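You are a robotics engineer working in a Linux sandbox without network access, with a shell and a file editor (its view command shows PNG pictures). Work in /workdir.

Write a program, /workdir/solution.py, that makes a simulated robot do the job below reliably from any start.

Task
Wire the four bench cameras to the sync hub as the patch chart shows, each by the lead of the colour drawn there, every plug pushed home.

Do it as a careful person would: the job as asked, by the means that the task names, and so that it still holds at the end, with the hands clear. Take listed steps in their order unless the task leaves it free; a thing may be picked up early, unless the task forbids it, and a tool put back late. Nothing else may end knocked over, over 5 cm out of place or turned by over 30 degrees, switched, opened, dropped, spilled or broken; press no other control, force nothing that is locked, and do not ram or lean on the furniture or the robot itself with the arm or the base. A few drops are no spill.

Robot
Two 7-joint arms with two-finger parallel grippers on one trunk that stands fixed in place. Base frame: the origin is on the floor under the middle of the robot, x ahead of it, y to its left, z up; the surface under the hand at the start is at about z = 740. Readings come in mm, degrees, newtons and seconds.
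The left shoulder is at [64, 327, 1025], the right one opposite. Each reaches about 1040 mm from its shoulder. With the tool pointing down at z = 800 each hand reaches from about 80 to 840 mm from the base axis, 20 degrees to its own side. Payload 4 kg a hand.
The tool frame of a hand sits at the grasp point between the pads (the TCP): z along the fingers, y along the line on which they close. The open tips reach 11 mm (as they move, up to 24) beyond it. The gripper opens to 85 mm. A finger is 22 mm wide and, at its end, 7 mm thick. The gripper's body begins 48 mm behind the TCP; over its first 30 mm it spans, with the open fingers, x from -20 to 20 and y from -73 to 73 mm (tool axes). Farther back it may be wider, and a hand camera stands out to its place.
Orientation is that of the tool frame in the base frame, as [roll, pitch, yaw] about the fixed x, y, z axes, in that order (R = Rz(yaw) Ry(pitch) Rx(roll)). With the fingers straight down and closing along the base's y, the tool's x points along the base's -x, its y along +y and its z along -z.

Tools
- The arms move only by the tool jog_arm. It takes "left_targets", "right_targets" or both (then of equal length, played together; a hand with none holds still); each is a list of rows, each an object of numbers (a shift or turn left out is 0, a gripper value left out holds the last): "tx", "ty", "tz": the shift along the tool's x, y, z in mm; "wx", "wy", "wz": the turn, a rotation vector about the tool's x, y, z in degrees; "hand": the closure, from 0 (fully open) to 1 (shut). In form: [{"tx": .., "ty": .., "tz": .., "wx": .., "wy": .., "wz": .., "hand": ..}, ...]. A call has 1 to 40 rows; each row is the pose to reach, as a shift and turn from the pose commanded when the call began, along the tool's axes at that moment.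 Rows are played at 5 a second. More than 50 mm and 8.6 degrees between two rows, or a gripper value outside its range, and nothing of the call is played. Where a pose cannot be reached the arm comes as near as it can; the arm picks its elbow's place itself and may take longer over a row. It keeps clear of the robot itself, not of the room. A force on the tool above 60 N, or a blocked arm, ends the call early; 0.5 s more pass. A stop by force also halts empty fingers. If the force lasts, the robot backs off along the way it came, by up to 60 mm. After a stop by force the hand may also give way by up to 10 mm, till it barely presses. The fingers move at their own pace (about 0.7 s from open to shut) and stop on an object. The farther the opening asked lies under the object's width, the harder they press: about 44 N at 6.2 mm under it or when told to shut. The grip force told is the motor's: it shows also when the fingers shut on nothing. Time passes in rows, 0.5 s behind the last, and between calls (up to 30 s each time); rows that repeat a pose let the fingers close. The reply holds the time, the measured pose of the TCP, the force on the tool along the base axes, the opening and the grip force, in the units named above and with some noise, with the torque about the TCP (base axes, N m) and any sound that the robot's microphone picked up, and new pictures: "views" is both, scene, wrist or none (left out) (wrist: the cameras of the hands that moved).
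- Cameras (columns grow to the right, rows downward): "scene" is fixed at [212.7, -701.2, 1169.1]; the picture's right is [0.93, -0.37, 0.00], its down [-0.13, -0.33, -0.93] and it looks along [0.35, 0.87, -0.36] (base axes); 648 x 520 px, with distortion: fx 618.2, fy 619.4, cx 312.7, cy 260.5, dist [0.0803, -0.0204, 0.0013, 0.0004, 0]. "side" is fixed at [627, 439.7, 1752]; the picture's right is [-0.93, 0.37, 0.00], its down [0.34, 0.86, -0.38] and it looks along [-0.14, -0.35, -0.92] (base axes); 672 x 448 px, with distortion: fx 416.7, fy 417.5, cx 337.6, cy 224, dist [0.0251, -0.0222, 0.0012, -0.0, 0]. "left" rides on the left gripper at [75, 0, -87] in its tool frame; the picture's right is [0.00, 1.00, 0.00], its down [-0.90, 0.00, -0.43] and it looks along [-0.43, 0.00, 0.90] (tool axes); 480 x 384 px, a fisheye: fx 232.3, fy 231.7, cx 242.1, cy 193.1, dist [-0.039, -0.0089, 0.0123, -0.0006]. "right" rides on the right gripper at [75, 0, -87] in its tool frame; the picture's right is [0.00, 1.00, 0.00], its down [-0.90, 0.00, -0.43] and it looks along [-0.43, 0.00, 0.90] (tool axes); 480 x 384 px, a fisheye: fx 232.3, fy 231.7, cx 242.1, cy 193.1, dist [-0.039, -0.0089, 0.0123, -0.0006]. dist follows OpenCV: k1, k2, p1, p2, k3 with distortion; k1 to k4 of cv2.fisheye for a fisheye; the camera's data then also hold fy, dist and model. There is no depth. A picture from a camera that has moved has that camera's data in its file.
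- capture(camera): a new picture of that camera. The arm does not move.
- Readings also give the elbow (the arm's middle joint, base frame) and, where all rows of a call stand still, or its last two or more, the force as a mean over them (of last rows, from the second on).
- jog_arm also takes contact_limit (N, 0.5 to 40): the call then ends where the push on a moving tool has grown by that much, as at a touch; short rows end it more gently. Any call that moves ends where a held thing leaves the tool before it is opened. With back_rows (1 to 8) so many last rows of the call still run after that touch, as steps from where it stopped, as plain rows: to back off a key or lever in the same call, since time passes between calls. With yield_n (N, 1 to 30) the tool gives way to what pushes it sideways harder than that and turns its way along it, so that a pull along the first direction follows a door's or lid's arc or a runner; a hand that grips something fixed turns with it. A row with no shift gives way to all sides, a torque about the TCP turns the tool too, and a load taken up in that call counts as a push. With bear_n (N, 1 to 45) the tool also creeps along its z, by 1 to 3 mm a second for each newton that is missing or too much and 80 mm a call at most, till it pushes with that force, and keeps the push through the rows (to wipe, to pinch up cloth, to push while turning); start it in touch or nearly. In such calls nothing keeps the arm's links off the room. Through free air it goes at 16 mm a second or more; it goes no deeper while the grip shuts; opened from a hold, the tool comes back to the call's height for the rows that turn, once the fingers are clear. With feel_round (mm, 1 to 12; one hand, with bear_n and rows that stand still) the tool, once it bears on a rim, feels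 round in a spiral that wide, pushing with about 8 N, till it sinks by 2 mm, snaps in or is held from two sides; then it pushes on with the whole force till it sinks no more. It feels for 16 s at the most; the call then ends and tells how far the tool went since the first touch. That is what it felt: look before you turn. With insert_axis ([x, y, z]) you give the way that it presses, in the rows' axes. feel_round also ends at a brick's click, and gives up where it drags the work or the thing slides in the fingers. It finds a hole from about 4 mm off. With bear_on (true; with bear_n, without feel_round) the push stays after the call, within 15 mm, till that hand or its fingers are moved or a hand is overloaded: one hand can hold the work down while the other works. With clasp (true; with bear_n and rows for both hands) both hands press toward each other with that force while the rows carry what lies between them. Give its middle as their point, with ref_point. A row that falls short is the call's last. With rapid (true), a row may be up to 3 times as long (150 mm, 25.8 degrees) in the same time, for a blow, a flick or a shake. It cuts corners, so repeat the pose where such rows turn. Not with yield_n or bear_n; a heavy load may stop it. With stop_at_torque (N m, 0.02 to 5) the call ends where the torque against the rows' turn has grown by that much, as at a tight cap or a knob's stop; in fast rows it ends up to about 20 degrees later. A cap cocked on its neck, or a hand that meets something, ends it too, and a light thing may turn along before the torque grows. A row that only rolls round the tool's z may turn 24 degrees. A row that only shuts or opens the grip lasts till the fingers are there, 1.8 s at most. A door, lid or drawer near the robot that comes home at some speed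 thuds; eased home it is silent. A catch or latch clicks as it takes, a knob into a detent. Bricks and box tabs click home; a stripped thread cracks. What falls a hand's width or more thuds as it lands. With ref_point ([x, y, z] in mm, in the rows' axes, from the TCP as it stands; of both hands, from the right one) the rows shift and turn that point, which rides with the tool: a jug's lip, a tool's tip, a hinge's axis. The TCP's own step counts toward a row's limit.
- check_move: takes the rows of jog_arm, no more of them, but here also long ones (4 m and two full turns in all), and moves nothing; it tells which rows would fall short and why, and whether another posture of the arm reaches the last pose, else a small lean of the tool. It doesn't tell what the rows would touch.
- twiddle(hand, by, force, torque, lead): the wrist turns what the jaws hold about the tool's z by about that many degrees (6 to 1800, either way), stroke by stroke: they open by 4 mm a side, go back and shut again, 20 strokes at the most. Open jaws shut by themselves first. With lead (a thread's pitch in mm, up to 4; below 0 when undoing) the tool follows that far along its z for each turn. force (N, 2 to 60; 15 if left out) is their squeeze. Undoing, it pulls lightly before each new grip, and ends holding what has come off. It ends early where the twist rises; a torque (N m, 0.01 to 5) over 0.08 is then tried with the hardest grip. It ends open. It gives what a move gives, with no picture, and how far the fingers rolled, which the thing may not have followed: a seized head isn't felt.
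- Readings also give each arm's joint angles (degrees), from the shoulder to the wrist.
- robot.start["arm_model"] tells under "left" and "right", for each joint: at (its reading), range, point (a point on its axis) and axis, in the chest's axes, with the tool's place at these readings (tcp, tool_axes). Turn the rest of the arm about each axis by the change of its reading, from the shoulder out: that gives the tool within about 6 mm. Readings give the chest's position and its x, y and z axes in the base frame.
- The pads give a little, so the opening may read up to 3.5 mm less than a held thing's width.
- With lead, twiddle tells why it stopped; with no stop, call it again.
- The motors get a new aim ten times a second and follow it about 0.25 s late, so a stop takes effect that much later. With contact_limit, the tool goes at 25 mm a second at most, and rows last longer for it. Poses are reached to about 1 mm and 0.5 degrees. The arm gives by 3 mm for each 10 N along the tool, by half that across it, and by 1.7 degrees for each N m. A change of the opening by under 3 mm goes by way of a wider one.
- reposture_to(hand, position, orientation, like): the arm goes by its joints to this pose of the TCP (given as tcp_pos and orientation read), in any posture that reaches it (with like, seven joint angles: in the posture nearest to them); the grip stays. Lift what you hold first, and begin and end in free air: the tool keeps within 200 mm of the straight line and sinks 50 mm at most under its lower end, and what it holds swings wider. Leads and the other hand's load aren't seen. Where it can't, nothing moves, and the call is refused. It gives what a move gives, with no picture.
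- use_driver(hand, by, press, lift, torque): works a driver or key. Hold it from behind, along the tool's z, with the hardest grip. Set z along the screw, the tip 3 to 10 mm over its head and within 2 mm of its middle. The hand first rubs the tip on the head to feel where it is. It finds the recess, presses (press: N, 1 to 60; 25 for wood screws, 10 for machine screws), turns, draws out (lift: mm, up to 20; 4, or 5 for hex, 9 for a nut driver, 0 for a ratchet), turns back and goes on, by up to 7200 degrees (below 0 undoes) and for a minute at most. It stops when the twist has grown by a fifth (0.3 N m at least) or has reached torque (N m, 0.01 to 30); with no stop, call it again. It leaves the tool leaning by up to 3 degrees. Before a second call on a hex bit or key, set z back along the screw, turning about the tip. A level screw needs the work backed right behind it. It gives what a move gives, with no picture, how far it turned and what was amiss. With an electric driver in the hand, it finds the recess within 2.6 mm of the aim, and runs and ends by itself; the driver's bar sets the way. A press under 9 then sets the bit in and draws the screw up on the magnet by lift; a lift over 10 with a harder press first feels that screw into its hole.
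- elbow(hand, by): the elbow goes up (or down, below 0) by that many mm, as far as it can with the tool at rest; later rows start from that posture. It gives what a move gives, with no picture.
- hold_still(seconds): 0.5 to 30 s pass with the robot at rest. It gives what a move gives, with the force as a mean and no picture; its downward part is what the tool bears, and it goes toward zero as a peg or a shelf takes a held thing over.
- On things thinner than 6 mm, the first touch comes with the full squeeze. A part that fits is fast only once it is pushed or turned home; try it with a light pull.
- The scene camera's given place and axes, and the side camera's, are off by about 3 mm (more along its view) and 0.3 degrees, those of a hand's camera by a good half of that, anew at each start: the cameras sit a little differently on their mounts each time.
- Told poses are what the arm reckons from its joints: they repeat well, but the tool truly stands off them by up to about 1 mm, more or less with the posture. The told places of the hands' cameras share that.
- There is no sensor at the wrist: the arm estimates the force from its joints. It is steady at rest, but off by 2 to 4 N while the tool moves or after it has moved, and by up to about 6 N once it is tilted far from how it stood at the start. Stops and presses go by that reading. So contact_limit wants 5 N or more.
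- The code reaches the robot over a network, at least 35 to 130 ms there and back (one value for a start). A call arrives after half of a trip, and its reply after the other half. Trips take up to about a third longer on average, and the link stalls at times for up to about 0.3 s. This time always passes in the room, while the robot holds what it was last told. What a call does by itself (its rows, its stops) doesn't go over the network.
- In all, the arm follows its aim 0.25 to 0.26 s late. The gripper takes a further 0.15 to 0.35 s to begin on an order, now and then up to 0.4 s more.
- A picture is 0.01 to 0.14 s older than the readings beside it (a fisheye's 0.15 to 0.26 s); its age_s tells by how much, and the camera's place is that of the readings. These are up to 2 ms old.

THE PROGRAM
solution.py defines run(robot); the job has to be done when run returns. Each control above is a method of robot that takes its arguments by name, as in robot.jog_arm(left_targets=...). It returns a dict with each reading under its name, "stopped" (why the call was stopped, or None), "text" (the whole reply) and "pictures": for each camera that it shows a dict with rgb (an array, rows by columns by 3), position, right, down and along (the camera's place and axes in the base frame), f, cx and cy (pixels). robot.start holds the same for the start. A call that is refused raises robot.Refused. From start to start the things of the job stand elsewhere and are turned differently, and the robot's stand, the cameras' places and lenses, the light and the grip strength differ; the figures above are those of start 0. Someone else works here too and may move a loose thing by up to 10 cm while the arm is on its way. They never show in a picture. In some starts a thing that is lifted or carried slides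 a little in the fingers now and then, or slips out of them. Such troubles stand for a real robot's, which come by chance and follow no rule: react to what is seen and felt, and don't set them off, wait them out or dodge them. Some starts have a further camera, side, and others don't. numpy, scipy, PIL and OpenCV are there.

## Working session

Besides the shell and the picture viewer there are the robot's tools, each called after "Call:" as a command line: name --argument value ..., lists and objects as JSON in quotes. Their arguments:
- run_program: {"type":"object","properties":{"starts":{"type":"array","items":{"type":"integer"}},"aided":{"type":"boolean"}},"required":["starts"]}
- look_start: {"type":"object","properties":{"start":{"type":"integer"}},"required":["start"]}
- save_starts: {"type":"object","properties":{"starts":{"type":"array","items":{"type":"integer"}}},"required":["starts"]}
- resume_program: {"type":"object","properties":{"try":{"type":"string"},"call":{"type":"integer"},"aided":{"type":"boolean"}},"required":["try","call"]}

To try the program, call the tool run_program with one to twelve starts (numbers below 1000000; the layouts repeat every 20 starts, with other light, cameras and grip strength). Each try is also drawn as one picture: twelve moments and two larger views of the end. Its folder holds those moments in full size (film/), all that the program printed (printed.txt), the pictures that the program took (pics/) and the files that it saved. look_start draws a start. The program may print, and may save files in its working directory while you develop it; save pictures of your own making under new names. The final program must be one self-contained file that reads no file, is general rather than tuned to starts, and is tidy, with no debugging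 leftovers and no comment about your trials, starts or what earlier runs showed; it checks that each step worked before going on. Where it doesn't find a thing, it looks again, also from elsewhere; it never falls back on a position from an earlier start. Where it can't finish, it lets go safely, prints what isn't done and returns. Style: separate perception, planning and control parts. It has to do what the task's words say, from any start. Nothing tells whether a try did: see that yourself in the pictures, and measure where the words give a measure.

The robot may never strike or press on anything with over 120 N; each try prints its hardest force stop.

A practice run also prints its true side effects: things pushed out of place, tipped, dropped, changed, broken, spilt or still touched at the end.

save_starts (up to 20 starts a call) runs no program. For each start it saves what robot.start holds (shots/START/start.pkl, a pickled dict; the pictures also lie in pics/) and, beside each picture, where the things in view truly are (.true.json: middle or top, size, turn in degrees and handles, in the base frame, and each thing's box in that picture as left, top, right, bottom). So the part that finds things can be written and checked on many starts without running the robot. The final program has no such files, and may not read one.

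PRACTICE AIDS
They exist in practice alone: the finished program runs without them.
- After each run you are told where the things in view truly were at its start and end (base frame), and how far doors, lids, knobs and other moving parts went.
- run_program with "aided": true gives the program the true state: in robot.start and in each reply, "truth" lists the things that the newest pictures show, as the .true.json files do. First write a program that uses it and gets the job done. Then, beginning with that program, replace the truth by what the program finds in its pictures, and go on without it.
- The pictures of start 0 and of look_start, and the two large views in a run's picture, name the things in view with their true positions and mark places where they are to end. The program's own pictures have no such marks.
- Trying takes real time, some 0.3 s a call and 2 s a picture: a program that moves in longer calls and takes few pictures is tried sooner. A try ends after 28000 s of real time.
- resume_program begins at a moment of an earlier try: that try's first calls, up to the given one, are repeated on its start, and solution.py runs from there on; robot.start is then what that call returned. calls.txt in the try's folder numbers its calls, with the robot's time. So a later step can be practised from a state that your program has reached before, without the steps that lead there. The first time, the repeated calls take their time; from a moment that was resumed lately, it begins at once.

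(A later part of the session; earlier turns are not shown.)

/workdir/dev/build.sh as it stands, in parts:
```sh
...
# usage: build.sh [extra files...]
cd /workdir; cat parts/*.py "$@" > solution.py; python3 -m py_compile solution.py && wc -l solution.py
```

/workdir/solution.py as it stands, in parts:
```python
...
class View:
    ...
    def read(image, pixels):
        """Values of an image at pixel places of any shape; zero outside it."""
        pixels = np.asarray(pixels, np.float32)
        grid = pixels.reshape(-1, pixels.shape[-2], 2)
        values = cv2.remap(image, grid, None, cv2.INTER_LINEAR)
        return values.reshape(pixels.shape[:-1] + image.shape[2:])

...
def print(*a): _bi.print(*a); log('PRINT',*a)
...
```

```bash
cd /workdir; cat parts/80_job.py
```

```text
# ======================================================================================
# Control: the job
# ======================================================================================


class Station:
    """Both hands at the bench; one works while the other waits high up on its own side."""

    def __init__(self, robot):
        self.hands = {side: Hand(robot, side) for side in SIDES}
        self.hub = None

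    def vantage(self, hand, back, out, up, tilt=0.0, yaw=0.0):
        """The tool pose that puts a hand's camera so far before, beside and above the hub's ports."""
        return tool_for_camera(self.hub.world([-back, out * hand.sign, up]), self.hub.yaw + yaw * hand.sign, tilt)

    def waiting_pose(self, hand):
        return self.vantage(hand, 200, 300, 330)

    def park(self, *hands):
        for hand in hands:
            if hand.pose.gap(self.waiting_pose(hand))[0] > 5:
                hand.move(self.waiting_pose(hand), rest=2)
                hand.unwind()

    def use(self, side):
        self.park(*(hand for hand in self.hands.values() if hand.side != side))
        return self.hands[side]

    def look(self, side, *vantage, opening=None):
        hand = self.use(side)
        return hand.look_from(self.vantage(hand, *vantage), opening)

    def leave(self):
        """Lay down whatever is still held, and take both hands clear."""
        if self.hub:
            bench = BenchMap(self.hub)
            for hand in self.hands.values():
                hand.let_go((-110, bench.cell(hand.pose).imag, 0))
            self.park(*self.hands.values())

    def heard(self, sound):
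        return sum(hand.heard[sound] for hand in self.hands.values())


class Survey:
    """Finds the hub, the cameras and the chart's wiring, looking from more places if it must."""

    def __init__(self, station):
        self.station = station

    @staticmethod
    def _look_until(what, rounds, find):
        views = []
        for new_views in rounds:
            views += new_views
            for some in (new_views, views):
                found = find(some)
                if found:
                    return found
        raise Stuck(f"{what} could not be made out")

    def find_hub(self):
        def find(views):
            score, hub = hub_pattern().search(views, Pose.level([640, 0, SOCKET_Z]), 220, 360,
                                              (-12, -6, 0, 6, 12))[0]
            return score > 0.5 and hub

        hands = sorted(self.station.hands.values(), key=lambda hand: hand.sign * hand.pose.p[1])
        rounds = ([hand.look_from(tool_for_camera([x, y * hand.sign, z], 0, tilt), FULL_OPENING) for hand in hands]
                  for x, y, z, tilt in ((350, 170, 1080, 28), (420, 140, 1020, 25), (330, 260, 1020, 25)))
        return self._look_until("the hub", rounds, find)

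    def _sides(self):
        """The sides, beginning with the one whose hand can make room for the other."""
        return sorted(SIDES, key=lambda side: SIDES[side] * self.station.hub.p[1])

    def find_cameras(self):
        def find(views):
            found = camera_pattern().search(views, self.station.hub, 30, 420, (0,), count=len(LETTERS))
            if len(found) < len(LETTERS) or found[-1][0] < 0.4:
                return None
            poses = [Pose.level(pose.p, self.station.hub.yaw) for _, pose in found]
            cameras, worst = assign_letters(views, poses, camera_pattern)
            return worst > 0.3 and cameras

        rounds = ([self.station.look(side, *vantage) for side in self._sides() for vantage in vantages]
                  for vantages in ([(190, 230, 190, 20)], [(170, 310, 140, 15), (170, 170, 140, 15)]))
        return self._look_until("the cameras", rounds, find)

    def read_wiring(self):
        def find(views):
            around = Pose.level(self.station.hub.world([220, 0, CHART_Z - SOCKET_Z]), self.station.hub.yaw)
            score, chart = chart_pattern().search(views, around, 100, 200, np.arange(-24, 25, 8))[0]
            return score > 0.55 and read_chart(views, chart)

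        rounds = ([self.station.look(side, *vantage)]
                  for vantage in ((130, 130, 330, 58, -5), (110, 60, 300, 62), (170, 150, 320, 55, -10))
                  for side in self._sides()[::-1])
        return self._look_until("the chart", rounds, find)

    def calibrate(self, side, cameras):
        """Let a hand look closely at the hub and at the cameras on its side."""
        station, hand = self.station, self.station.hands[side]
        outs = {letter: hand.sign * station.hub.local(pose.p)[1] for letter, pose in cameras.items()}
        own = {letter: cameras[letter] for letter in sorted(cameras, key=outs.get, reverse=True) if outs[letter] > 0}
        views = []
        for back, up in ((165, 105), (150, 125)):
            vantages = [(back, outs[letter], up, 15) for letter in own]
            vantages += [(back, 15, up, 15), (back - 25, -15, up + 45, 8, 25)]
            views += [station.look(side, *vantage) for vantage in vantages]
            miss = hand.calibration.fit(views, {"hub": station.hub, **own})
            if miss < 0.3 and set(own) <= set(hand.calibration.fixtures):
                return
        raise Stuck(f"the sockets could not be made out with the {side} hand")

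    def run(self):
        """Returns the wiring, as {letter: (colour, port)}."""
        for hand in self.station.hands.values():
            hand.unwind()
        self.station.hub = self.find_hub()
        self.station.use(self._sides()[1])
        cameras = self.find_cameras()
        wiring = self.read_wiring()
        for side in self._sides()[::-1]:
            self.calibrate(side, cameras)
        self.station.hub = self.station.hands["left"].calibration.fixtures["hub"]
        return wiring


@dataclass
class Find:
    """What the pictures show of a lead: which of its sockets it is in, its loose plugs, its cells."""

    seated: dict
    loose: list
    cells: np.ndarray

    @property
    def whole(self):
        return len(self.seated) + len(self.loose) == 2 and len(self.cells) > 0


class Job:
    """Looks at the bench, plans, makes the plan's first move, and so on till all plugs are home."""

    MOST_MOVES = 60
    VANTAGES = ((200, 300, 330), (190, 90, 230), (240, 380, 230), (290, 200, 260))

    def __init__(self, station, wiring):
        self.station, self.hands = station, station.hands
        self.bench = BenchMap(station.hub)
        self.sockets, self.known = {}, {}
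        for letter, (colour, port) in wiring.items():
            for name in (letter, str(port)):
                sides = [side for side, hand in self.hands.items() if hand.socket(name)]
                self.known[name] = (self.bench.place(self.hands[sides[0]].socket(name)), sides)
            self.sockets[colour] = tuple(sorted((letter, str(port)), key=lambda name: -self._socket_y(name)))
        reaches = {side: hand.reach for side, hand in self.hands.items()}
        self.planner, self.tug_planner = Planner(reaches, self.bench, self.known), TugPlanner(reaches, self.bench)
        self.views, self.finds = [], {}
        self.pairs, self.lifted = {}, None
        self.home = set()
        self.failed_picks = Counter()
        self.pops = 0  # how often a plug had been heard to come out before the last inspection

    def undone(self):
        return [f"the {colour} lead to {'camera' if name in LETTERS else 'port'} {name}"
                for colour, names in self.sockets.items() for name in names if name not in self.home]

    def _socket_y(self, name):
        return self.known[name][0][1]

    def _find(self, colour):
        sockets = {name: self.hands[self.known[name][1][0]].socket(name) for name in self.sockets[colour]}
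        seated = {name: pose for name, pose in sockets.items() if shows_plug(self.views, colour, pose)}
        found = distinct_plugs([plug for view in self.views if len(seated) < 2
                                for plug in find_plugs(view, colour, self.bench, seated.values())])
        return Find(seated, [pose for _, pose in found[:2 - len(seated)]],
                    lead_cells(self.views, colour, self.bench, seated.values()))

    def _look_at_bench(self):
        """Find the leads, looking from more places while a plug doesn't show."""
        self.views, self.finds = [], {}
        self.station.park(*self.hands.values())
        for vantage in self.VANTAGES:
            self.views += [self.station.look(side, *vantage) for side in SIDES]
            for colour in self.sockets:
                if colour not in self.finds or not self.finds[colour].whole:
                    self.finds[colour] = self._find(colour)
            if all(find.whole for find in self.finds.values()):
                break
        self.home &= {name for find in self.finds.values() for name in find.seated}

    def _lead(self, colour):
        find, names = self.finds[colour], self.sockets[colour]
        leftward = sum(pose.R[:, 1] for pose in find.loose) + self.bench.frame.R[:, 1]
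        loose = sorted(find.loose, key=lambda pose: pose.p @ leftward)
        places = [self.known[name][0] if name in find.seated else self.bench.place(loose.pop()) for name in names]
        return Lead(colour, names, tuple(places), tuple(name in find.seated for name in names))

    def _cover(self, leads):
        """How each lead covers the others' loose plugs, and hinders its own as failed picks tell."""
        cover = np.zeros((len(leads), 2, len(leads)))
        for index, end, other in np.ndindex(cover.shape):
            if other == index:
                cover[index, end, other] = 0.3 * max(self.failed_picks[leads[index].colour, end] - 1, 0)
            elif not leads[index].seated[end]:
                plug = self.bench.plug_at(leads[index].places[end])
                view = min(self.views, key=lambda v: np.linalg.norm(v.pose.p - plug.p))
                cover[index, end, other] = plug_cover(view, leads[other].colour, plug)
        return cover

    def _pair(self, first, second):
        """How two leads lie on one another: as seen where that is plain, else as their plugs have passed."""
        colours = first.colour, second.colour
        places, seated = first.places + second.places, first.seated + second.seated
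        cells = [self.finds[colour].cells for colour in colours]
        ys = (*passing_ys(first.places, cells[1], second.places), *passing_ys(second.places, cells[0], first.places))
        contact = close_to(*cells, 10)
        if not len(contact):
            pair = Pair.seen(ys, seated, [places.index(min(places)) // 2])._replace(upper=None)
        elif colours not in self.pairs or (Pair(ys).gap > 0 and not any(seated)):
            y = contact.imag.mean()
            view = self.station.look("left" if y > 0 else "right", 250, abs(y), 200)
            pair = Pair.seen(ys, seated, upper_leads(view, colours, self.bench))
        else:
            plugs = list(itertools.product(colours, (LEFT, RIGHT)))
            pair = self.pairs[colours].now(ys, seated, plugs.index(self.lifted) if self.lifted in plugs else None)
        self.pairs[colours] = pair
        return pair

    def _obstacles(self):
        return Obstacles(self.bench, map(self._socket_y, LETTERS),
                         [self._socket_y(name) for find in self.finds.values() for name in find.seated])

    def _hemmed_in(self, lead, end):
        """Whether a plug lies under the cable that hangs from its other end, or where no hand gets at it."""
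        plug, obstacles = self.bench.plug_at(lead.places[end]), self._obstacles()
        if lead.seated[1 - end]:
            hanging = trace_cable(self.finds[lead.colour].cells, lead.places[1 - end])[:int(130 / TRACE_STEP)]
            if len(close_to(hanging, along_plugs(lead.places[end], -BODY_LENGTH / 2), 18)):
                return True
        grips = (Grip(tilt).with_room(plug, obstacles, hand.reach, self.bench)
                 for tilt in (15, 5) for hand in self.hands.values())
        return not (self.planner.in_reach(lead.places[end]) and any(grips))

    def _forget_failed_picks(self, colour):
        self.failed_picks[colour, LEFT] = self.failed_picks[colour, RIGHT] = 0

    def _tug(self, colour, place=None):
        """Draw a plug at a place, or one that doesn't show, into the open; returns whether that was tried."""
        find = self.finds[colour]
        if not len(find.cells):
            return False
        course = trace_cable(find.cells, place) if place else []
        if len(course) * TRACE_STEP < 80:
            ends = [end for end in map(self.bench.place, (*find.seated.values(), *find.loose)) if end != place]
            course = trace_cable(find.cells, ends[0] if ends else rear_place(find.cells))[::-1]
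        others = np.concatenate([other.cells for other in self.finds.values() if other is not find])
        anchors = [self.bench.cell(pose) for pose in find.seated.values()]
        leftward = self.sockets[colour][RIGHT] in find.seated if anchors else course[0].imag > course[-1].imag
        tug = self.tug_planner.plan(colour, find.cells, course, others, anchors, 1 if leftward else -1,
                                    self._obstacles())
        if tug:
            self._forget_failed_picks(colour)
            hand = self.station.use(tug.side)
            try:
                hand.tug(tug)
            except Setback as setback:
                print(f"Setback: {setback}.")
                hand.withdraw()
        return bool(tug)

    def _make(self, move, lead, other_courses):
        hand, plug = self.station.use(move.side), (move.colour, move.end)
        try:
            hand.pick(lead.colour, self.bench.plug_at(lead.places[move.end]), move.grip,
                      self.finds[lead.colour].seated.values(), self._obstacles())
            self.lifted = plug
            self._forget_failed_picks(lead.colour)
            self.planner.note_moved(move)
            if move.socket:
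                hand.plug_in(hand.socket(move.socket))
                self.home.add(move.socket)
            else:
                hand.put_down(move.spot)
        except Setback as setback:
            print(f"Setback: {setback}.")
            if self.lifted != plug:
                self.failed_picks[plug] += 0.5 if isinstance(setback, Slip) else 1
            if hand.held:
                self.lifted = plug
            self.planner.note_setback(move)
            hand.let_go(self.planner.refuge(move, lead, other_courses, isinstance(setback, Rolled)))

    def _advance(self):
        """Free a plug that doesn't show or can't be taken, or else make the best move."""
        if any(self._tug(colour) for colour, find in self.finds.items() if not find.whole):
            return
        colours = [colour for colour, find in self.finds.items() if find.whole]
        leads = [self._lead(colour) for colour in colours]
        courses = np.array([spread_over(self.finds[colour].cells, COURSE_POINTS) for colour in colours])
        pairs = {(i, k): self._pair(leads[i], leads[k]) for i, k in itertools.combinations(range(len(leads)), 2)}
        self.lifted = None
        moves = self.planner.plan(leads, courses, self._cover(leads), pairs) if leads else ()
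        for lead, end in itertools.product(leads, (LEFT, RIGHT)):
            if lead.seated[end]:
                continue
            hindered = not moves or self.failed_picks[lead.colour, end] > 1 or self._hemmed_in(lead, end)
            if hindered and self._tug(lead.colour, lead.places[end]):
                return
        if not moves:
            raise Stuck("no plug that is still loose is in sight and in reach")
        index = colours.index(moves[0].colour)
        self._make(moves[0], leads[index], np.delete(courses, index, axis=0))

    def _inspect(self):
        """Look closely at every plug in its socket, and push home any that isn't."""
        self.home.clear()
        doubted, self.pops = self.station.heard("pop") > self.pops, self.station.heard("pop")
        for side, hand in self.hands.items():
            for colour, name in ((colour, name) for colour, names in self.sockets.items() for name in names):
                out = hand.sign * self._socket_y(name)
                if out > 0:
                    try:
                        hand.see_home(colour, hand.socket(name),
                                      self.station.look(side, 150, out, 165, 15, opening=2 * Hand.RELEASE), doubted)
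                        self.home.add(name)
                    except Setback as setback:
                        print(f"Setback: {setback}.")
                        hand.withdraw()

    def run(self):
        for _ in range(self.MOST_MOVES):
            self._look_at_bench()
            if any(len(find.seated) < 2 for find in self.finds.values()):
                self._advance()
                continue
            self._inspect()
            if not self.undone():
                return
        raise Stuck("too many moves have failed")


def run(robot):
    station, job = Station(robot), None
    try:
        job = Job(station, Survey(station).run())
        job.run()
    except (Stuck, robot.Refused) as reason:
        print(f"Giving up: {reason}.")
    finally:
        station.leave()
    undone = job.undone() if job else ["all four leads"]
    print("Not done: " + ", ".join(undone) + "." if undone else "All four cameras are wired as the chart shows.")
```

```bash
cd /workdir; python3 - <<'E'
import glob,re
files=sorted(glob.glob('parts/*.py'))
for k,f in enumerate(files):
    s=open(f).read().strip('\n')+'\n'
    if k: s='\n\n'+s
    s=re.sub(r'\n{4,}','\n\n\n',s)
    open(f,'w').write(s)
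f='parts/80_job.py'
s=open(f).read()
old='''    except (Stuck, robot.Refused) as reason:
        print(f"Giving up: {reason}.")
'''
new='''    except (Stuck, Setback, robot.Refused) as reason:
        print(f"Giving up: {reason}.")
'''
assert old in s
open(f,'w').write(s.replace(old,new))
E
dev/build.sh; python3 - <<'E'
import re
s=open('/workdir/solution.py').read()
print('3+ blanks',len(re.findall(r'\n{4,}',s)),'long',sum(len(l)>120 for l in s.splitlines()))
print([m for m in re.findall(r'open\(|pickle|imwrite|imread|truth|\.save\(|import os|import sys',s)])
for m in re.finditer(r'\n(\n*)# ={20,}\n# (.*)\n',s): print(len(m.group(1)),m.group(2))
E
python3 -m pyflakes solution.py 2>&1 | head; diff -r parts /tmp/parts_v12 | grep -v '^[<>] *$' | head -40; cp -r parts /tmp/parts_v13; md5sum solution.py
```

```text
2182 solution.py
3+ blanks 0 long 0
[]
1 Geometry and the sizes of the parts
2 Perception: pictures
2 Perception: the hub, the cameras and the chart
2 Perception: how a hand's camera sits, and where the sockets are for that hand
2 Perception: the leads
2 Planning: reach and grips
2 Planning: how two leads lie on one another
2 Planning: the order of the moves
2 Planning: freeing a plug by its cable
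2 Control: one arm
2 Control: handling a plug
2 Control: the job
python3.13: No module named pyflakes
diff -r parts/10_geometry.py /tmp/parts_v12/10_geometry.py
121a122
diff -r parts/20_view.py /tmp/parts_v12/20_view.py
2d1
diff -r parts/30_fixtures.py /tmp/parts_v12/30_fixtures.py
2d1
175a175
diff -r parts/75_hand.py /tmp/parts_v12/75_hand.py
213a214
diff -r parts/80_job.py /tmp/parts_v12/80_job.py
353c353
<     except (Stuck, Setback, robot.Refused) as reason:
---
>     except (Stuck, robot.Refused) as reason:
390a1e894c0adcd7c6c8fefd2cafd442  solution.py
```

Call:
run_program --starts '[300,301,302,303,304,305,306,307,308,309,310,311]'

```text
start 300: the program ran to its end; ended at 396 s after 250 calls; force stops 0; side effects: none; picture: runs/035_start300/film.png
truly, at the start (base frame, mm): yellow patch lead middle [402.0, 71.0, 744.0]; yellow plug middle [516.0, 150.0, 746.0], turned -67.0 degrees; yellow plug middle [506.0, 99.0, 747.0], turned -55.0 degrees; red patch lead middle [470.0, -242.0, 743.0]; red plug middle [560.0, -149.0, 746.0], turned -62.0 degrees; red plug middle [598.0, -219.0, 746.0], turned -62.0 degrees; green patch lead middle [475.0, 428.0, 743.0]; green plug middle [604.0, 422.0, 746.0], turned -111.0 degrees; green plug middle [576.0, 347.0, 746.0], turned -111.0 degrees; blue patch lead middle [493.0, -32.0, 743.0]; blue plug middle [610.0, 23.0, 746.0], turned -79.0 degrees; blue plug middle [620.0, -56.0, 746.0], turned -83.0 degrees
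truly, at the end (base frame, mm): yellow patch lead middle [539.0, 244.0, 756.0]; yellow plug middle [647.0, 390.0, 782.0], turned -90.0 degrees; yellow plug middle [646.0, 97.0, 782.0], turned -91.0 degrees; red patch lead middle [531.0, 150.0, 759.0]; red plug middle [647.0, 270.0, 782.0], turned -90.0 degrees; red plug middle [647.0, 29.0, 782.0], turned -90.0 degrees; green patch lead middle [531.0, 3.0, 758.0]; green plug middle [647.0, 130.0, 782.0], turned -90.0 degrees; green plug middle [646.0, -110.0, 782.0], turned -90.0 degrees; blue patch lead middle [538.0, -81.0, 760.0]; blue plug middle [646.0, 62.0, 782.0], turned -90.0 degrees; blue plug middle [646.0, -230.0, 782.0], turned -90.0 degrees
All four cameras are wired as the chart shows.

start 301: the program ran to its end; ended at 664 s after 358 calls; force stops 0; side effects: none; picture: runs/035_start301/film.png
truly, at the start (base frame, mm): yellow patch lead middle [377.0, 61.0, 744.0]; yellow plug middle [476.0, 146.0, 746.0], turned -67.0 degrees; yellow plug middle [505.0, 73.0, 747.0], turned -70.0 degrees; red patch lead middle [374.0, -117.0, 744.0]; red plug middle [505.0, -123.0, 746.0], turned -110.0 degrees; red plug middle [474.0, -197.0, 746.0], turned -112.0 degrees; green patch lead middle [377.0, 412.0, 743.0]; green plug middle [500.0, 453.0, 746.0], turned -90.0 degrees; green plug middle [500.0, 373.0, 746.0], turned -90.0 degrees; blue patch lead middle [378.0, -4.0, 745.0]; blue plug middle [513.0, 15.0, 746.0], turned -99.0 degrees; blue plug middle [486.0, -68.0, 747.0], turned -102.0 degrees; patch chart middle [827.0, 162.0, 918.0], turned -86.0 degrees
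truly, at the end (base frame, mm): yellow patch lead middle [438.0, 239.0, 759.0]; yellow plug middle [547.0, 390.0, 782.0], turned -90.0 degrees; yellow plug middle [547.0, 97.0, 782.0], turned -90.0 degrees; red patch lead middle [432.0, 154.0, 758.0]; red plug middle [547.0, 270.0, 782.0], turned -90.0 degrees; red plug middle [547.0, 29.0, 782.0], turned -90.0 degrees; green patch lead middle [431.0, 13.0, 759.0]; green plug middle [547.0, 131.0, 782.0], turned -90.0 degrees; green plug middle [546.0, -110.0, 782.0], turned -90.0 degrees; blue patch lead middle [440.0, -84.0, 757.0]; blue plug middle [547.0, 63.0, 782.0], turned -90.0 degrees; blue plug middle [546.0, -230.0, 782.0], turned -90.0 degrees
Setback: the yellow plug slipped out of the fingers.
All four cameras are wired as the chart shows.

start 302: the program ran to its end; ended at 396 s after 246 calls; force stops 0; side effects: none; picture: runs/035_start302/film.png
truly, at the start (base frame, mm): yellow patch lead middle [430.0, 35.0, 743.0]; yellow plug middle [528.0, 103.0, 746.0], turned -62.0 degrees; yellow plug middle [566.0, 32.0, 746.0], turned -62.0 degrees; red patch lead middle [319.0, -311.0, 741.0]; red plug middle [427.0, -240.0, 746.0], turned -75.0 degrees; red plug middle [448.0, -317.0, 746.0], turned -75.0 degrees; green patch lead middle [343.0, 305.0, 742.0]; green plug middle [473.0, 310.0, 746.0], turned -106.0 degrees; green plug middle [451.0, 233.0, 746.0], turned -106.0 degrees; blue patch lead middle [364.0, -89.0, 743.0]; blue plug middle [488.0, -52.0, 746.0], turned -91.0 degrees; blue plug middle [486.0, -132.0, 746.0], turned -91.0 degrees
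truly, at the end (base frame, mm): yellow patch lead middle [490.0, 150.0, 756.0]; yellow plug middle [597.0, 290.0, 782.0], turned -90.0 degrees; yellow plug middle [596.0, -3.0, 782.0], turned -90.0 degrees; red patch lead middle [481.0, 49.0, 758.0]; red plug middle [597.0, 170.0, 782.0], turned -90.0 degrees; red plug middle [596.0, -71.0, 782.0], turned -90.0 degrees; green patch lead middle [482.0, -99.0, 757.0]; green plug middle [597.0, 30.0, 782.0], turned -90.0 degrees; green plug middle [596.0, -210.0, 782.0], turned -90.0 degrees; blue patch lead middle [488.0, -180.0, 760.0]; blue plug middle [596.0, -38.0, 782.0], turned -90.0 degrees; blue plug middle [596.0, -330.0, 782.0], turned -90.0 degrees
Setback: the red plug has slid in the fingers.
All four cameras are wired as the chart shows.

start 303: the program ran to its end; ended at 385 s after 247 calls; force stops 0; side effects: none; picture: runs/035_start303/film.png
truly, at the start (base frame, mm): yellow patch lead middle [355.0, -39.0, 744.0]; yellow plug middle [455.0, 44.0, 746.0], turned -68.0 degrees; yellow plug middle [484.0, -32.0, 746.0], turned -69.0 degrees; red patch lead middle [313.0, -324.0, 743.0]; red plug middle [425.0, -259.0, 746.0], turned -78.0 degrees; red plug middle [441.0, -337.0, 746.0], turned -78.0 degrees; green patch lead middle [375.0, 374.0, 743.0]; green plug middle [499.0, 337.0, 746.0], turned -124.0 degrees; green plug middle [454.0, 271.0, 746.0], turned -124.0 degrees; blue patch lead middle [374.0, -176.0, 743.0]; blue plug middle [483.0, -108.0, 746.0], turned -77.0 degrees; blue plug middle [503.0, -185.0, 746.0], turned -76.0 degrees; patch chart middle [829.0, 27.0, 918.0], turned -96.0 degrees
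truly, at the end (base frame, mm): yellow patch lead middle [439.0, 143.0, 757.0]; yellow plug middle [547.0, 290.0, 782.0], turned -90.0 degrees; yellow plug middle [546.0, -3.0, 782.0], turned -90.0 degrees; red patch lead middle [431.0, 51.0, 758.0]; red plug middle [546.0, 170.0, 782.0], turned -90.0 degrees; red plug middle [546.0, -71.0, 781.0], turned -90.0 degrees; green patch lead middle [431.0, -87.0, 758.0]; green plug middle [546.0, 31.0, 782.0], turned -90.0 degrees; green plug middle [546.0, -210.0, 782.0], turned -90.0 degrees; blue patch lead middle [440.0, -184.0, 756.0]; blue plug middle [546.0, -37.0, 782.0], turned -90.0 degrees; blue plug middle [546.0, -330.0, 782.0], turned -90.0 degrees
All four cameras are wired as the chart shows.

start 304: the program ran to its end; ended at 612 s after 350 calls; force stops 0; side effects: none; picture: runs/035_start304/film.png
truly, at the start (base frame, mm): yellow patch lead middle [292.0, 196.0, 744.0]; yellow plug middle [410.0, 249.0, 746.0], turned -84.0 degrees; yellow plug middle [419.0, 169.0, 746.0], turned -84.0 degrees; red patch lead middle [332.0, -233.0, 743.0]; red plug middle [459.0, -211.0, 746.0], turned -98.0 degrees; red plug middle [448.0, -290.0, 746.0], turned -98.0 degrees; green patch lead middle [273.0, 305.0, 744.0]; green plug middle [381.0, 380.0, 746.0], turned -76.0 degrees; green plug middle [401.0, 297.0, 747.0], turned -73.0 degrees; blue patch lead middle [271.0, -26.0, 743.0]; blue plug middle [380.0, 43.0, 746.0], turned -75.0 degrees; blue plug middle [400.0, -34.0, 746.0], turned -75.0 degrees; patch chart middle [763.0, -2.0, 918.0], turned -75.0 degrees
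truly, at the end (base frame, mm): yellow patch lead middle [389.0, 243.0, 756.0]; yellow plug middle [497.0, 390.0, 782.0], turned -90.0 degrees; yellow plug middle [496.0, 97.0, 782.0], turned -90.0 degrees; red patch lead middle [381.0, 150.0, 759.0]; red plug middle [497.0, 270.0, 782.0], turned -90.0 degrees; red plug middle [497.0, 29.0, 782.0], turned -90.0 degrees; green patch lead middle [382.0, 0.0, 757.0]; green plug middle [497.0, 131.0, 782.0], turned -90.0 degrees; green plug middle [496.0, -110.0, 782.0], turned -90.0 degrees; blue patch lead middle [388.0, -80.0, 760.0]; blue plug middle [496.0, 63.0, 782.0], turned -90.0 degrees; blue plug middle [496.0, -230.0, 782.0], turned -90.0 degrees; patch chart middle [763.0, -2.0, 918.0], turned -75.0 degrees
Setback: the left hand fell short of its goal.
All four cameras are wired as the chart shows.

start 305: the program ran to its end; ended at 462 s after 284 calls; force stops 0; side effects: none; picture: runs/035_start305/film.png
truly, at the start (base frame, mm): yellow patch lead middle [320.0, -71.0, 743.0]; yellow plug middle [418.0, 14.0, 746.0], turned -67.0 degrees; yellow plug middle [449.0, -60.0, 746.0], turned -67.0 degrees; red patch lead middle [271.0, -323.0, 743.0]; red plug middle [400.0, -323.0, 746.0], turned -106.0 degrees; red plug middle [376.0, -399.0, 746.0], turned -109.0 degrees; green patch lead middle [319.0, 221.0, 743.0]; green plug middle [434.0, 281.0, 746.0], turned -80.0 degrees; green plug middle [448.0, 202.0, 746.0], turned -80.0 degrees; blue patch lead middle [306.0, -166.0, 744.0]; blue plug middle [409.0, -112.0, 747.0], turned -86.0 degrees; blue plug middle [449.0, -198.0, 746.0], turned -89.0 degrees; patch chart middle [747.0, -43.0, 918.0], turned -88.0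 degrees
truly, at the end (base frame, mm): yellow patch lead middle [390.0, 94.0, 757.0]; yellow plug middle [497.0, 240.0, 782.0], turned -90.0 degrees; yellow plug middle [496.0, -53.0, 782.0], turned -90.0 degrees; red patch lead middle [381.0, 0.0, 758.0]; red plug middle [497.0, 120.0, 782.0], turned -90.0 degrees; red plug middle [496.0, -121.0, 782.0], turned -90.0 degrees; green patch lead middle [381.0, -148.0, 757.0]; green plug middle [497.0, -19.0, 782.0], turned -90.0 degrees; green plug middle [496.0, -260.0, 782.0], turned -90.0 degrees; blue patch lead middle [388.0, -231.0, 760.0]; blue plug middle [496.0, -87.0, 782.0], turned -90.0 degrees; blue plug middle [496.0, -380.0, 782.0], turned -90.0 degrees
All four cameras are wired as the chart shows.

start 306: the program ran to its end; ended at 488 s after 291 calls; force stops 0; side effects: none; picture: runs/035_start306/film.png
truly, at the start (base frame, mm): yellow patch lead middle [384.0, 15.0, 743.0]; yellow plug middle [478.0, 104.0, 746.0], turned -65.0 degrees; yellow plug middle [512.0, 31.0, 746.0], turned -65.0 degrees; red patch lead middle [303.0, -239.0, 744.0]; red plug middle [426.0, -243.0, 747.0], turned -114.0 degrees; red plug middle [405.0, -338.0, 746.0], turned -118.0 degrees; green patch lead middle [311.0, 288.0, 743.0]; green plug middle [429.0, 341.0, 746.0], turned -84.0 degrees; green plug middle [438.0, 261.0, 746.0], turned -84.0 degrees; blue patch lead middle [304.0, -117.0, 744.0]; blue plug middle [401.0, -25.0, 747.0], turned -62.0 degrees; blue plug middle [428.0, -100.0, 746.0], turned -64.0 degrees; patch chart middle [775.0, 73.0, 918.0], turned -90.0 degrees
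truly, at the end (base frame, mm): yellow patch lead middle [438.0, 140.0, 760.0]; yellow plug middle [547.0, 290.0, 782.0], turned -90.0 degrees; yellow plug middle [546.0, -3.0, 782.0], turned -90.0 degrees; red patch lead middle [432.0, 56.0, 757.0]; red plug middle [547.0, 170.0, 782.0], turned -90.0 degrees; red plug middle [546.0, -71.0, 782.0], turned -90.0 degrees; green patch lead middle [431.0, -89.0, 759.0]; green plug middle [547.0, 31.0, 782.0], turned -90.0 degrees; green plug middle [546.0, -210.0, 782.0], turned -90.0 degrees; blue patch lead middle [440.0, -183.0, 757.0]; blue plug middle [546.0, -38.0, 782.0], turned -90.0 degrees; blue plug middle [546.0, -330.0, 782.0], turned -90.0 degrees; patch chart middle [775.0, 73.0, 918.0], turned -90.0 degrees
All four cameras are wired as the chart shows.

start 307: the program ran to its end; ended at 436 s after 285 calls; force stops 0; side effects: none; picture: runs/035_start307/film.png
truly, at the start (base frame, mm): yellow patch lead middle [316.0, 31.0, 743.0]; yellow plug middle [433.0, 85.0, 746.0], turned -83.0 degrees; yellow plug middle [443.0, 6.0, 746.0], turned -83.0 degrees; red patch lead middle [360.0, -405.0, 743.0]; red plug middle [462.0, -325.0, 746.0], turned -70.0 degrees; red plug middle [489.0, -400.0, 746.0], turned -70.0 degrees; green patch lead middle [366.0, 182.0, 743.0]; green plug middle [489.0, 222.0, 746.0], turned -90.0 degrees; green plug middle [489.0, 142.0, 746.0], turned -90.0 degrees; blue patch lead middle [364.0, -188.0, 743.0]; blue plug middle [478.0, -126.0, 746.0], turned -79.0 degrees; blue plug middle [493.0, -204.0, 746.0], turned -79.0 degrees; patch chart middle [783.0, -93.0, 918.0], turned -90.0 degrees
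truly, at the end (base frame, mm): yellow patch lead middle [440.0, 143.0, 757.0]; yellow plug middle [547.0, 290.0, 782.0], turned -90.0 degrees; yellow plug middle [547.0, -3.0, 782.0], turned -90.0 degrees; red patch lead middle [431.0, 47.0, 759.0]; red plug middle [547.0, 170.0, 782.0], turned -90.0 degrees; red plug middle [547.0, -71.0, 782.0], turned -90.0 degrees; green patch lead middle [431.0, -88.0, 758.0]; green plug middle [547.0, 31.0, 782.0], turned -90.0 degrees; green plug middle [546.0, -210.0, 782.0], turned -90.0 degrees; blue patch lead middle [440.0, -183.0, 757.0]; blue plug middle [546.0, -37.0, 782.0], turned -90.0 degrees; blue plug middle [546.0, -330.0, 781.0], turned -90.0 degrees; patch chart middle [783.0, -93.0, 918.0], turned -90.0 degrees
All four cameras are wired as the chart shows.

start 308: the program ran to its end; ended at 394 s after 253 calls; force stops 0; side effects: none; picture: runs/035_start308/film.png
truly, at the start (base frame, mm): yellow patch lead middle [428.0, 35.0, 743.0]; yellow plug middle [553.0, 67.0, 746.0], turned -94.0 degrees; yellow plug middle [548.0, -13.0, 746.0], turned -94.0 degrees; red patch lead middle [462.0, -436.0, 743.0]; red plug middle [543.0, -335.0, 746.0], turned -56.0 degrees; red plug middle [587.0, -401.0, 746.0], turned -56.0 degrees; green patch lead middle [364.0, 312.0, 743.0]; green plug middle [487.0, 272.0, 746.0], turned -126.0 degrees; green plug middle [440.0, 208.0, 746.0], turned -126.0 degrees; blue patch lead middle [430.0, -138.0, 743.0]; blue plug middle [534.0, -60.0, 746.0], turned -71.0 degrees; blue plug middle [560.0, -136.0, 746.0], turned -71.0 degrees; patch chart middle [876.0, -72.0, 918.0], turned -85.0 degrees
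truly, at the end (base frame, mm): yellow patch lead middle [488.0, 139.0, 759.0]; yellow plug middle [597.0, 290.0, 782.0], turned -90.0 degrees; yellow plug middle [596.0, -3.0, 782.0], turned -90.0 degrees; red patch lead middle [482.0, 56.0, 757.0]; red plug middle [596.0, 170.0, 782.0], turned -90.0 degrees; red plug middle [596.0, -71.0, 782.0], turned -90.0 degrees; green patch lead middle [481.0, -89.0, 758.0]; green plug middle [596.0, 31.0, 782.0], turned -90.0 degrees; green plug middle [596.0, -210.0, 782.0], turned -90.0 degrees; blue patch lead middle [490.0, -184.0, 757.0]; blue plug middle [596.0, -37.0, 782.0], turned -90.0 degrees; blue plug middle [596.0, -330.0, 782.0], turned -90.0 degrees
All four cameras are wired as the chart shows.

start 309: the program ran to its end; ended at 461 s after 297 calls; force stops 0; side effects: none; picture: runs/035_start309/film.png
truly, at the start (base frame, mm): yellow patch lead middle [460.0, 105.0, 743.0]; yellow plug middle [589.0, 110.0, 746.0], turned -106.0 degrees; yellow plug middle [567.0, 33.0, 746.0], turned -106.0 degrees; red patch lead middle [486.0, -136.0, 744.0]; red plug middle [613.0, -155.0, 746.0], turned -115.0 degrees; red plug middle [580.0, -227.0, 746.0], turned -116.0 degrees; green patch lead middle [537.0, 317.0, 743.0]; green plug middle [655.0, 371.0, 746.0], turned -83.0 degrees; green plug middle [664.0, 292.0, 746.0], turned -83.0 degrees; blue patch lead middle [486.0, -96.0, 744.0]; blue plug middle [602.0, -31.0, 746.0], turned -79.0 degrees; blue plug middle [613.0, -112.0, 747.0], turned -78.0 degrees
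truly, at the end (base frame, mm): yellow patch lead middle [588.0, 188.0, 760.0]; yellow plug middle [697.0, 340.0, 782.0], turned -90.0 degrees; yellow plug middle [696.0, 47.0, 782.0], turned -90.0 degrees; red patch lead middle [582.0, 107.0, 758.0]; red plug middle [696.0, 219.0, 782.0], turned -90.0 degrees; red plug middle [696.0, -21.0, 782.0], turned -90.0 degrees; green patch lead middle [581.0, -40.0, 759.0]; green plug middle [696.0, 80.0, 783.0], turned -90.0 degrees; green plug middle [696.0, -160.0, 782.0], turned -90.0 degrees; blue patch lead middle [590.0, -134.0, 757.0]; blue plug middle [696.0, 12.0, 782.0], turned -90.0 degrees; blue plug middle [696.0, -280.0, 782.0], turned -90.0 degrees; patch chart middle [941.0, -26.0, 918.0], turned -92.0 degrees
Setback: the red plug slipped out of the fingers.
All four cameras are wired as the chart shows.

start 310: the program ran to its end; ended at 502 s after 331 calls; force stops 0; side effects: none; picture: runs/035_start310/film.png
truly, at the start (base frame, mm): yellow patch lead middle [480.0, 181.0, 743.0]; yellow plug middle [604.0, 213.0, 746.0], turned -93.0 degrees; yellow plug middle [601.0, 134.0, 746.0], turned -94.0 degrees; red patch lead middle [439.0, -289.0, 743.0]; red plug middle [559.0, -240.0, 746.0], turned -86.0 degrees; red plug middle [565.0, -319.0, 746.0], turned -86.0 degrees; green patch lead middle [377.0, 322.0, 741.0]; green plug middle [504.0, 348.0, 746.0], turned -97.0 degrees; green plug middle [495.0, 268.0, 746.0], turned -97.0 degrees; blue patch lead middle [404.0, 45.0, 743.0]; blue plug middle [527.0, 17.0, 746.0], turned -121.0 degrees; blue plug middle [495.0, -51.0, 746.0], turned -120.0 degrees; patch chart middle [900.0, 111.0, 918.0], turned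 -92.0 degrees
truly, at the end (base frame, mm): yellow patch lead middle [539.0, 193.0, 757.0]; yellow plug middle [647.0, 340.0, 782.0], turned -90.0 degrees; yellow plug middle [646.0, 47.0, 782.0], turned -90.0 degrees; red patch lead middle [531.0, 102.0, 757.0]; red plug middle [646.0, 220.0, 782.0], turned -90.0 degrees; red plug middle [646.0, -21.0, 782.0], turned -90.0 degrees; green patch lead middle [530.0, -38.0, 758.0]; green plug middle [646.0, 81.0, 781.0], turned -90.0 degrees; green plug middle [646.0, -160.0, 781.0], turned -90.0 degrees; blue patch lead middle [540.0, -133.0, 756.0]; blue plug middle [646.0, 13.0, 782.0], turned -90.0 degrees; blue plug middle [646.0, -280.0, 782.0], turned -90.0 degrees; patch chart middle [900.0, 111.0, 918.0], turned -92.0 degrees
Setback: the green plug slipped out of the fingers.
All four cameras are wired as the chart shows.

start 311: the program ran to its end; ended at 362 s after 239 calls; force stops 0; side effects: none; picture: runs/035_start311/film.png
truly, at the start (base frame, mm): yellow patch lead middle [493.0, 144.0, 743.0]; yellow plug middle [619.0, 174.0, 746.0], turned -94.0 degrees; yellow plug middle [613.0, 95.0, 746.0], turned -94.0 degrees; red patch lead middle [518.0, -278.0, 743.0]; red plug middle [622.0, -201.0, 746.0], turned -71.0 degrees; red plug middle [647.0, -277.0, 746.0], turned -71.0 degrees; green patch lead middle [440.0, 377.0, 742.0]; green plug middle [566.0, 345.0, 746.0], turned -122.0 degrees; green plug middle [523.0, 278.0, 746.0], turned -122.0 degrees; blue patch lead middle [543.0, -99.0, 743.0]; blue plug middle [644.0, -17.0, 746.0], turned -69.0 degrees; blue plug middle [672.0, -92.0, 746.0], turned -69.0 degrees
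truly, at the end (base frame, mm): yellow patch lead middle [588.0, 189.0, 760.0]; yellow plug middle [697.0, 340.0, 782.0], turned -90.0 degrees; yellow plug middle [696.0, 47.0, 782.0], turned -90.0 degrees; red patch lead middle [582.0, 106.0, 757.0]; red plug middle [697.0, 220.0, 782.0], turned -90.0 degrees; red plug middle [697.0, -21.0, 782.0], turned -90.0 degrees; green patch lead middle [581.0, -39.0, 759.0]; green plug middle [696.0, 81.0, 782.0], turned -90.0 degrees; green plug middle [697.0, -160.0, 782.0], turned -90.0 degrees; blue patch lead middle [590.0, -133.0, 757.0]; blue plug middle [697.0, 13.0, 782.0], turned -90.0 degrees; blue plug middle [696.0, -280.0, 782.0], turned -90.0 degrees
All four cameras are wired as the chart shows.
```

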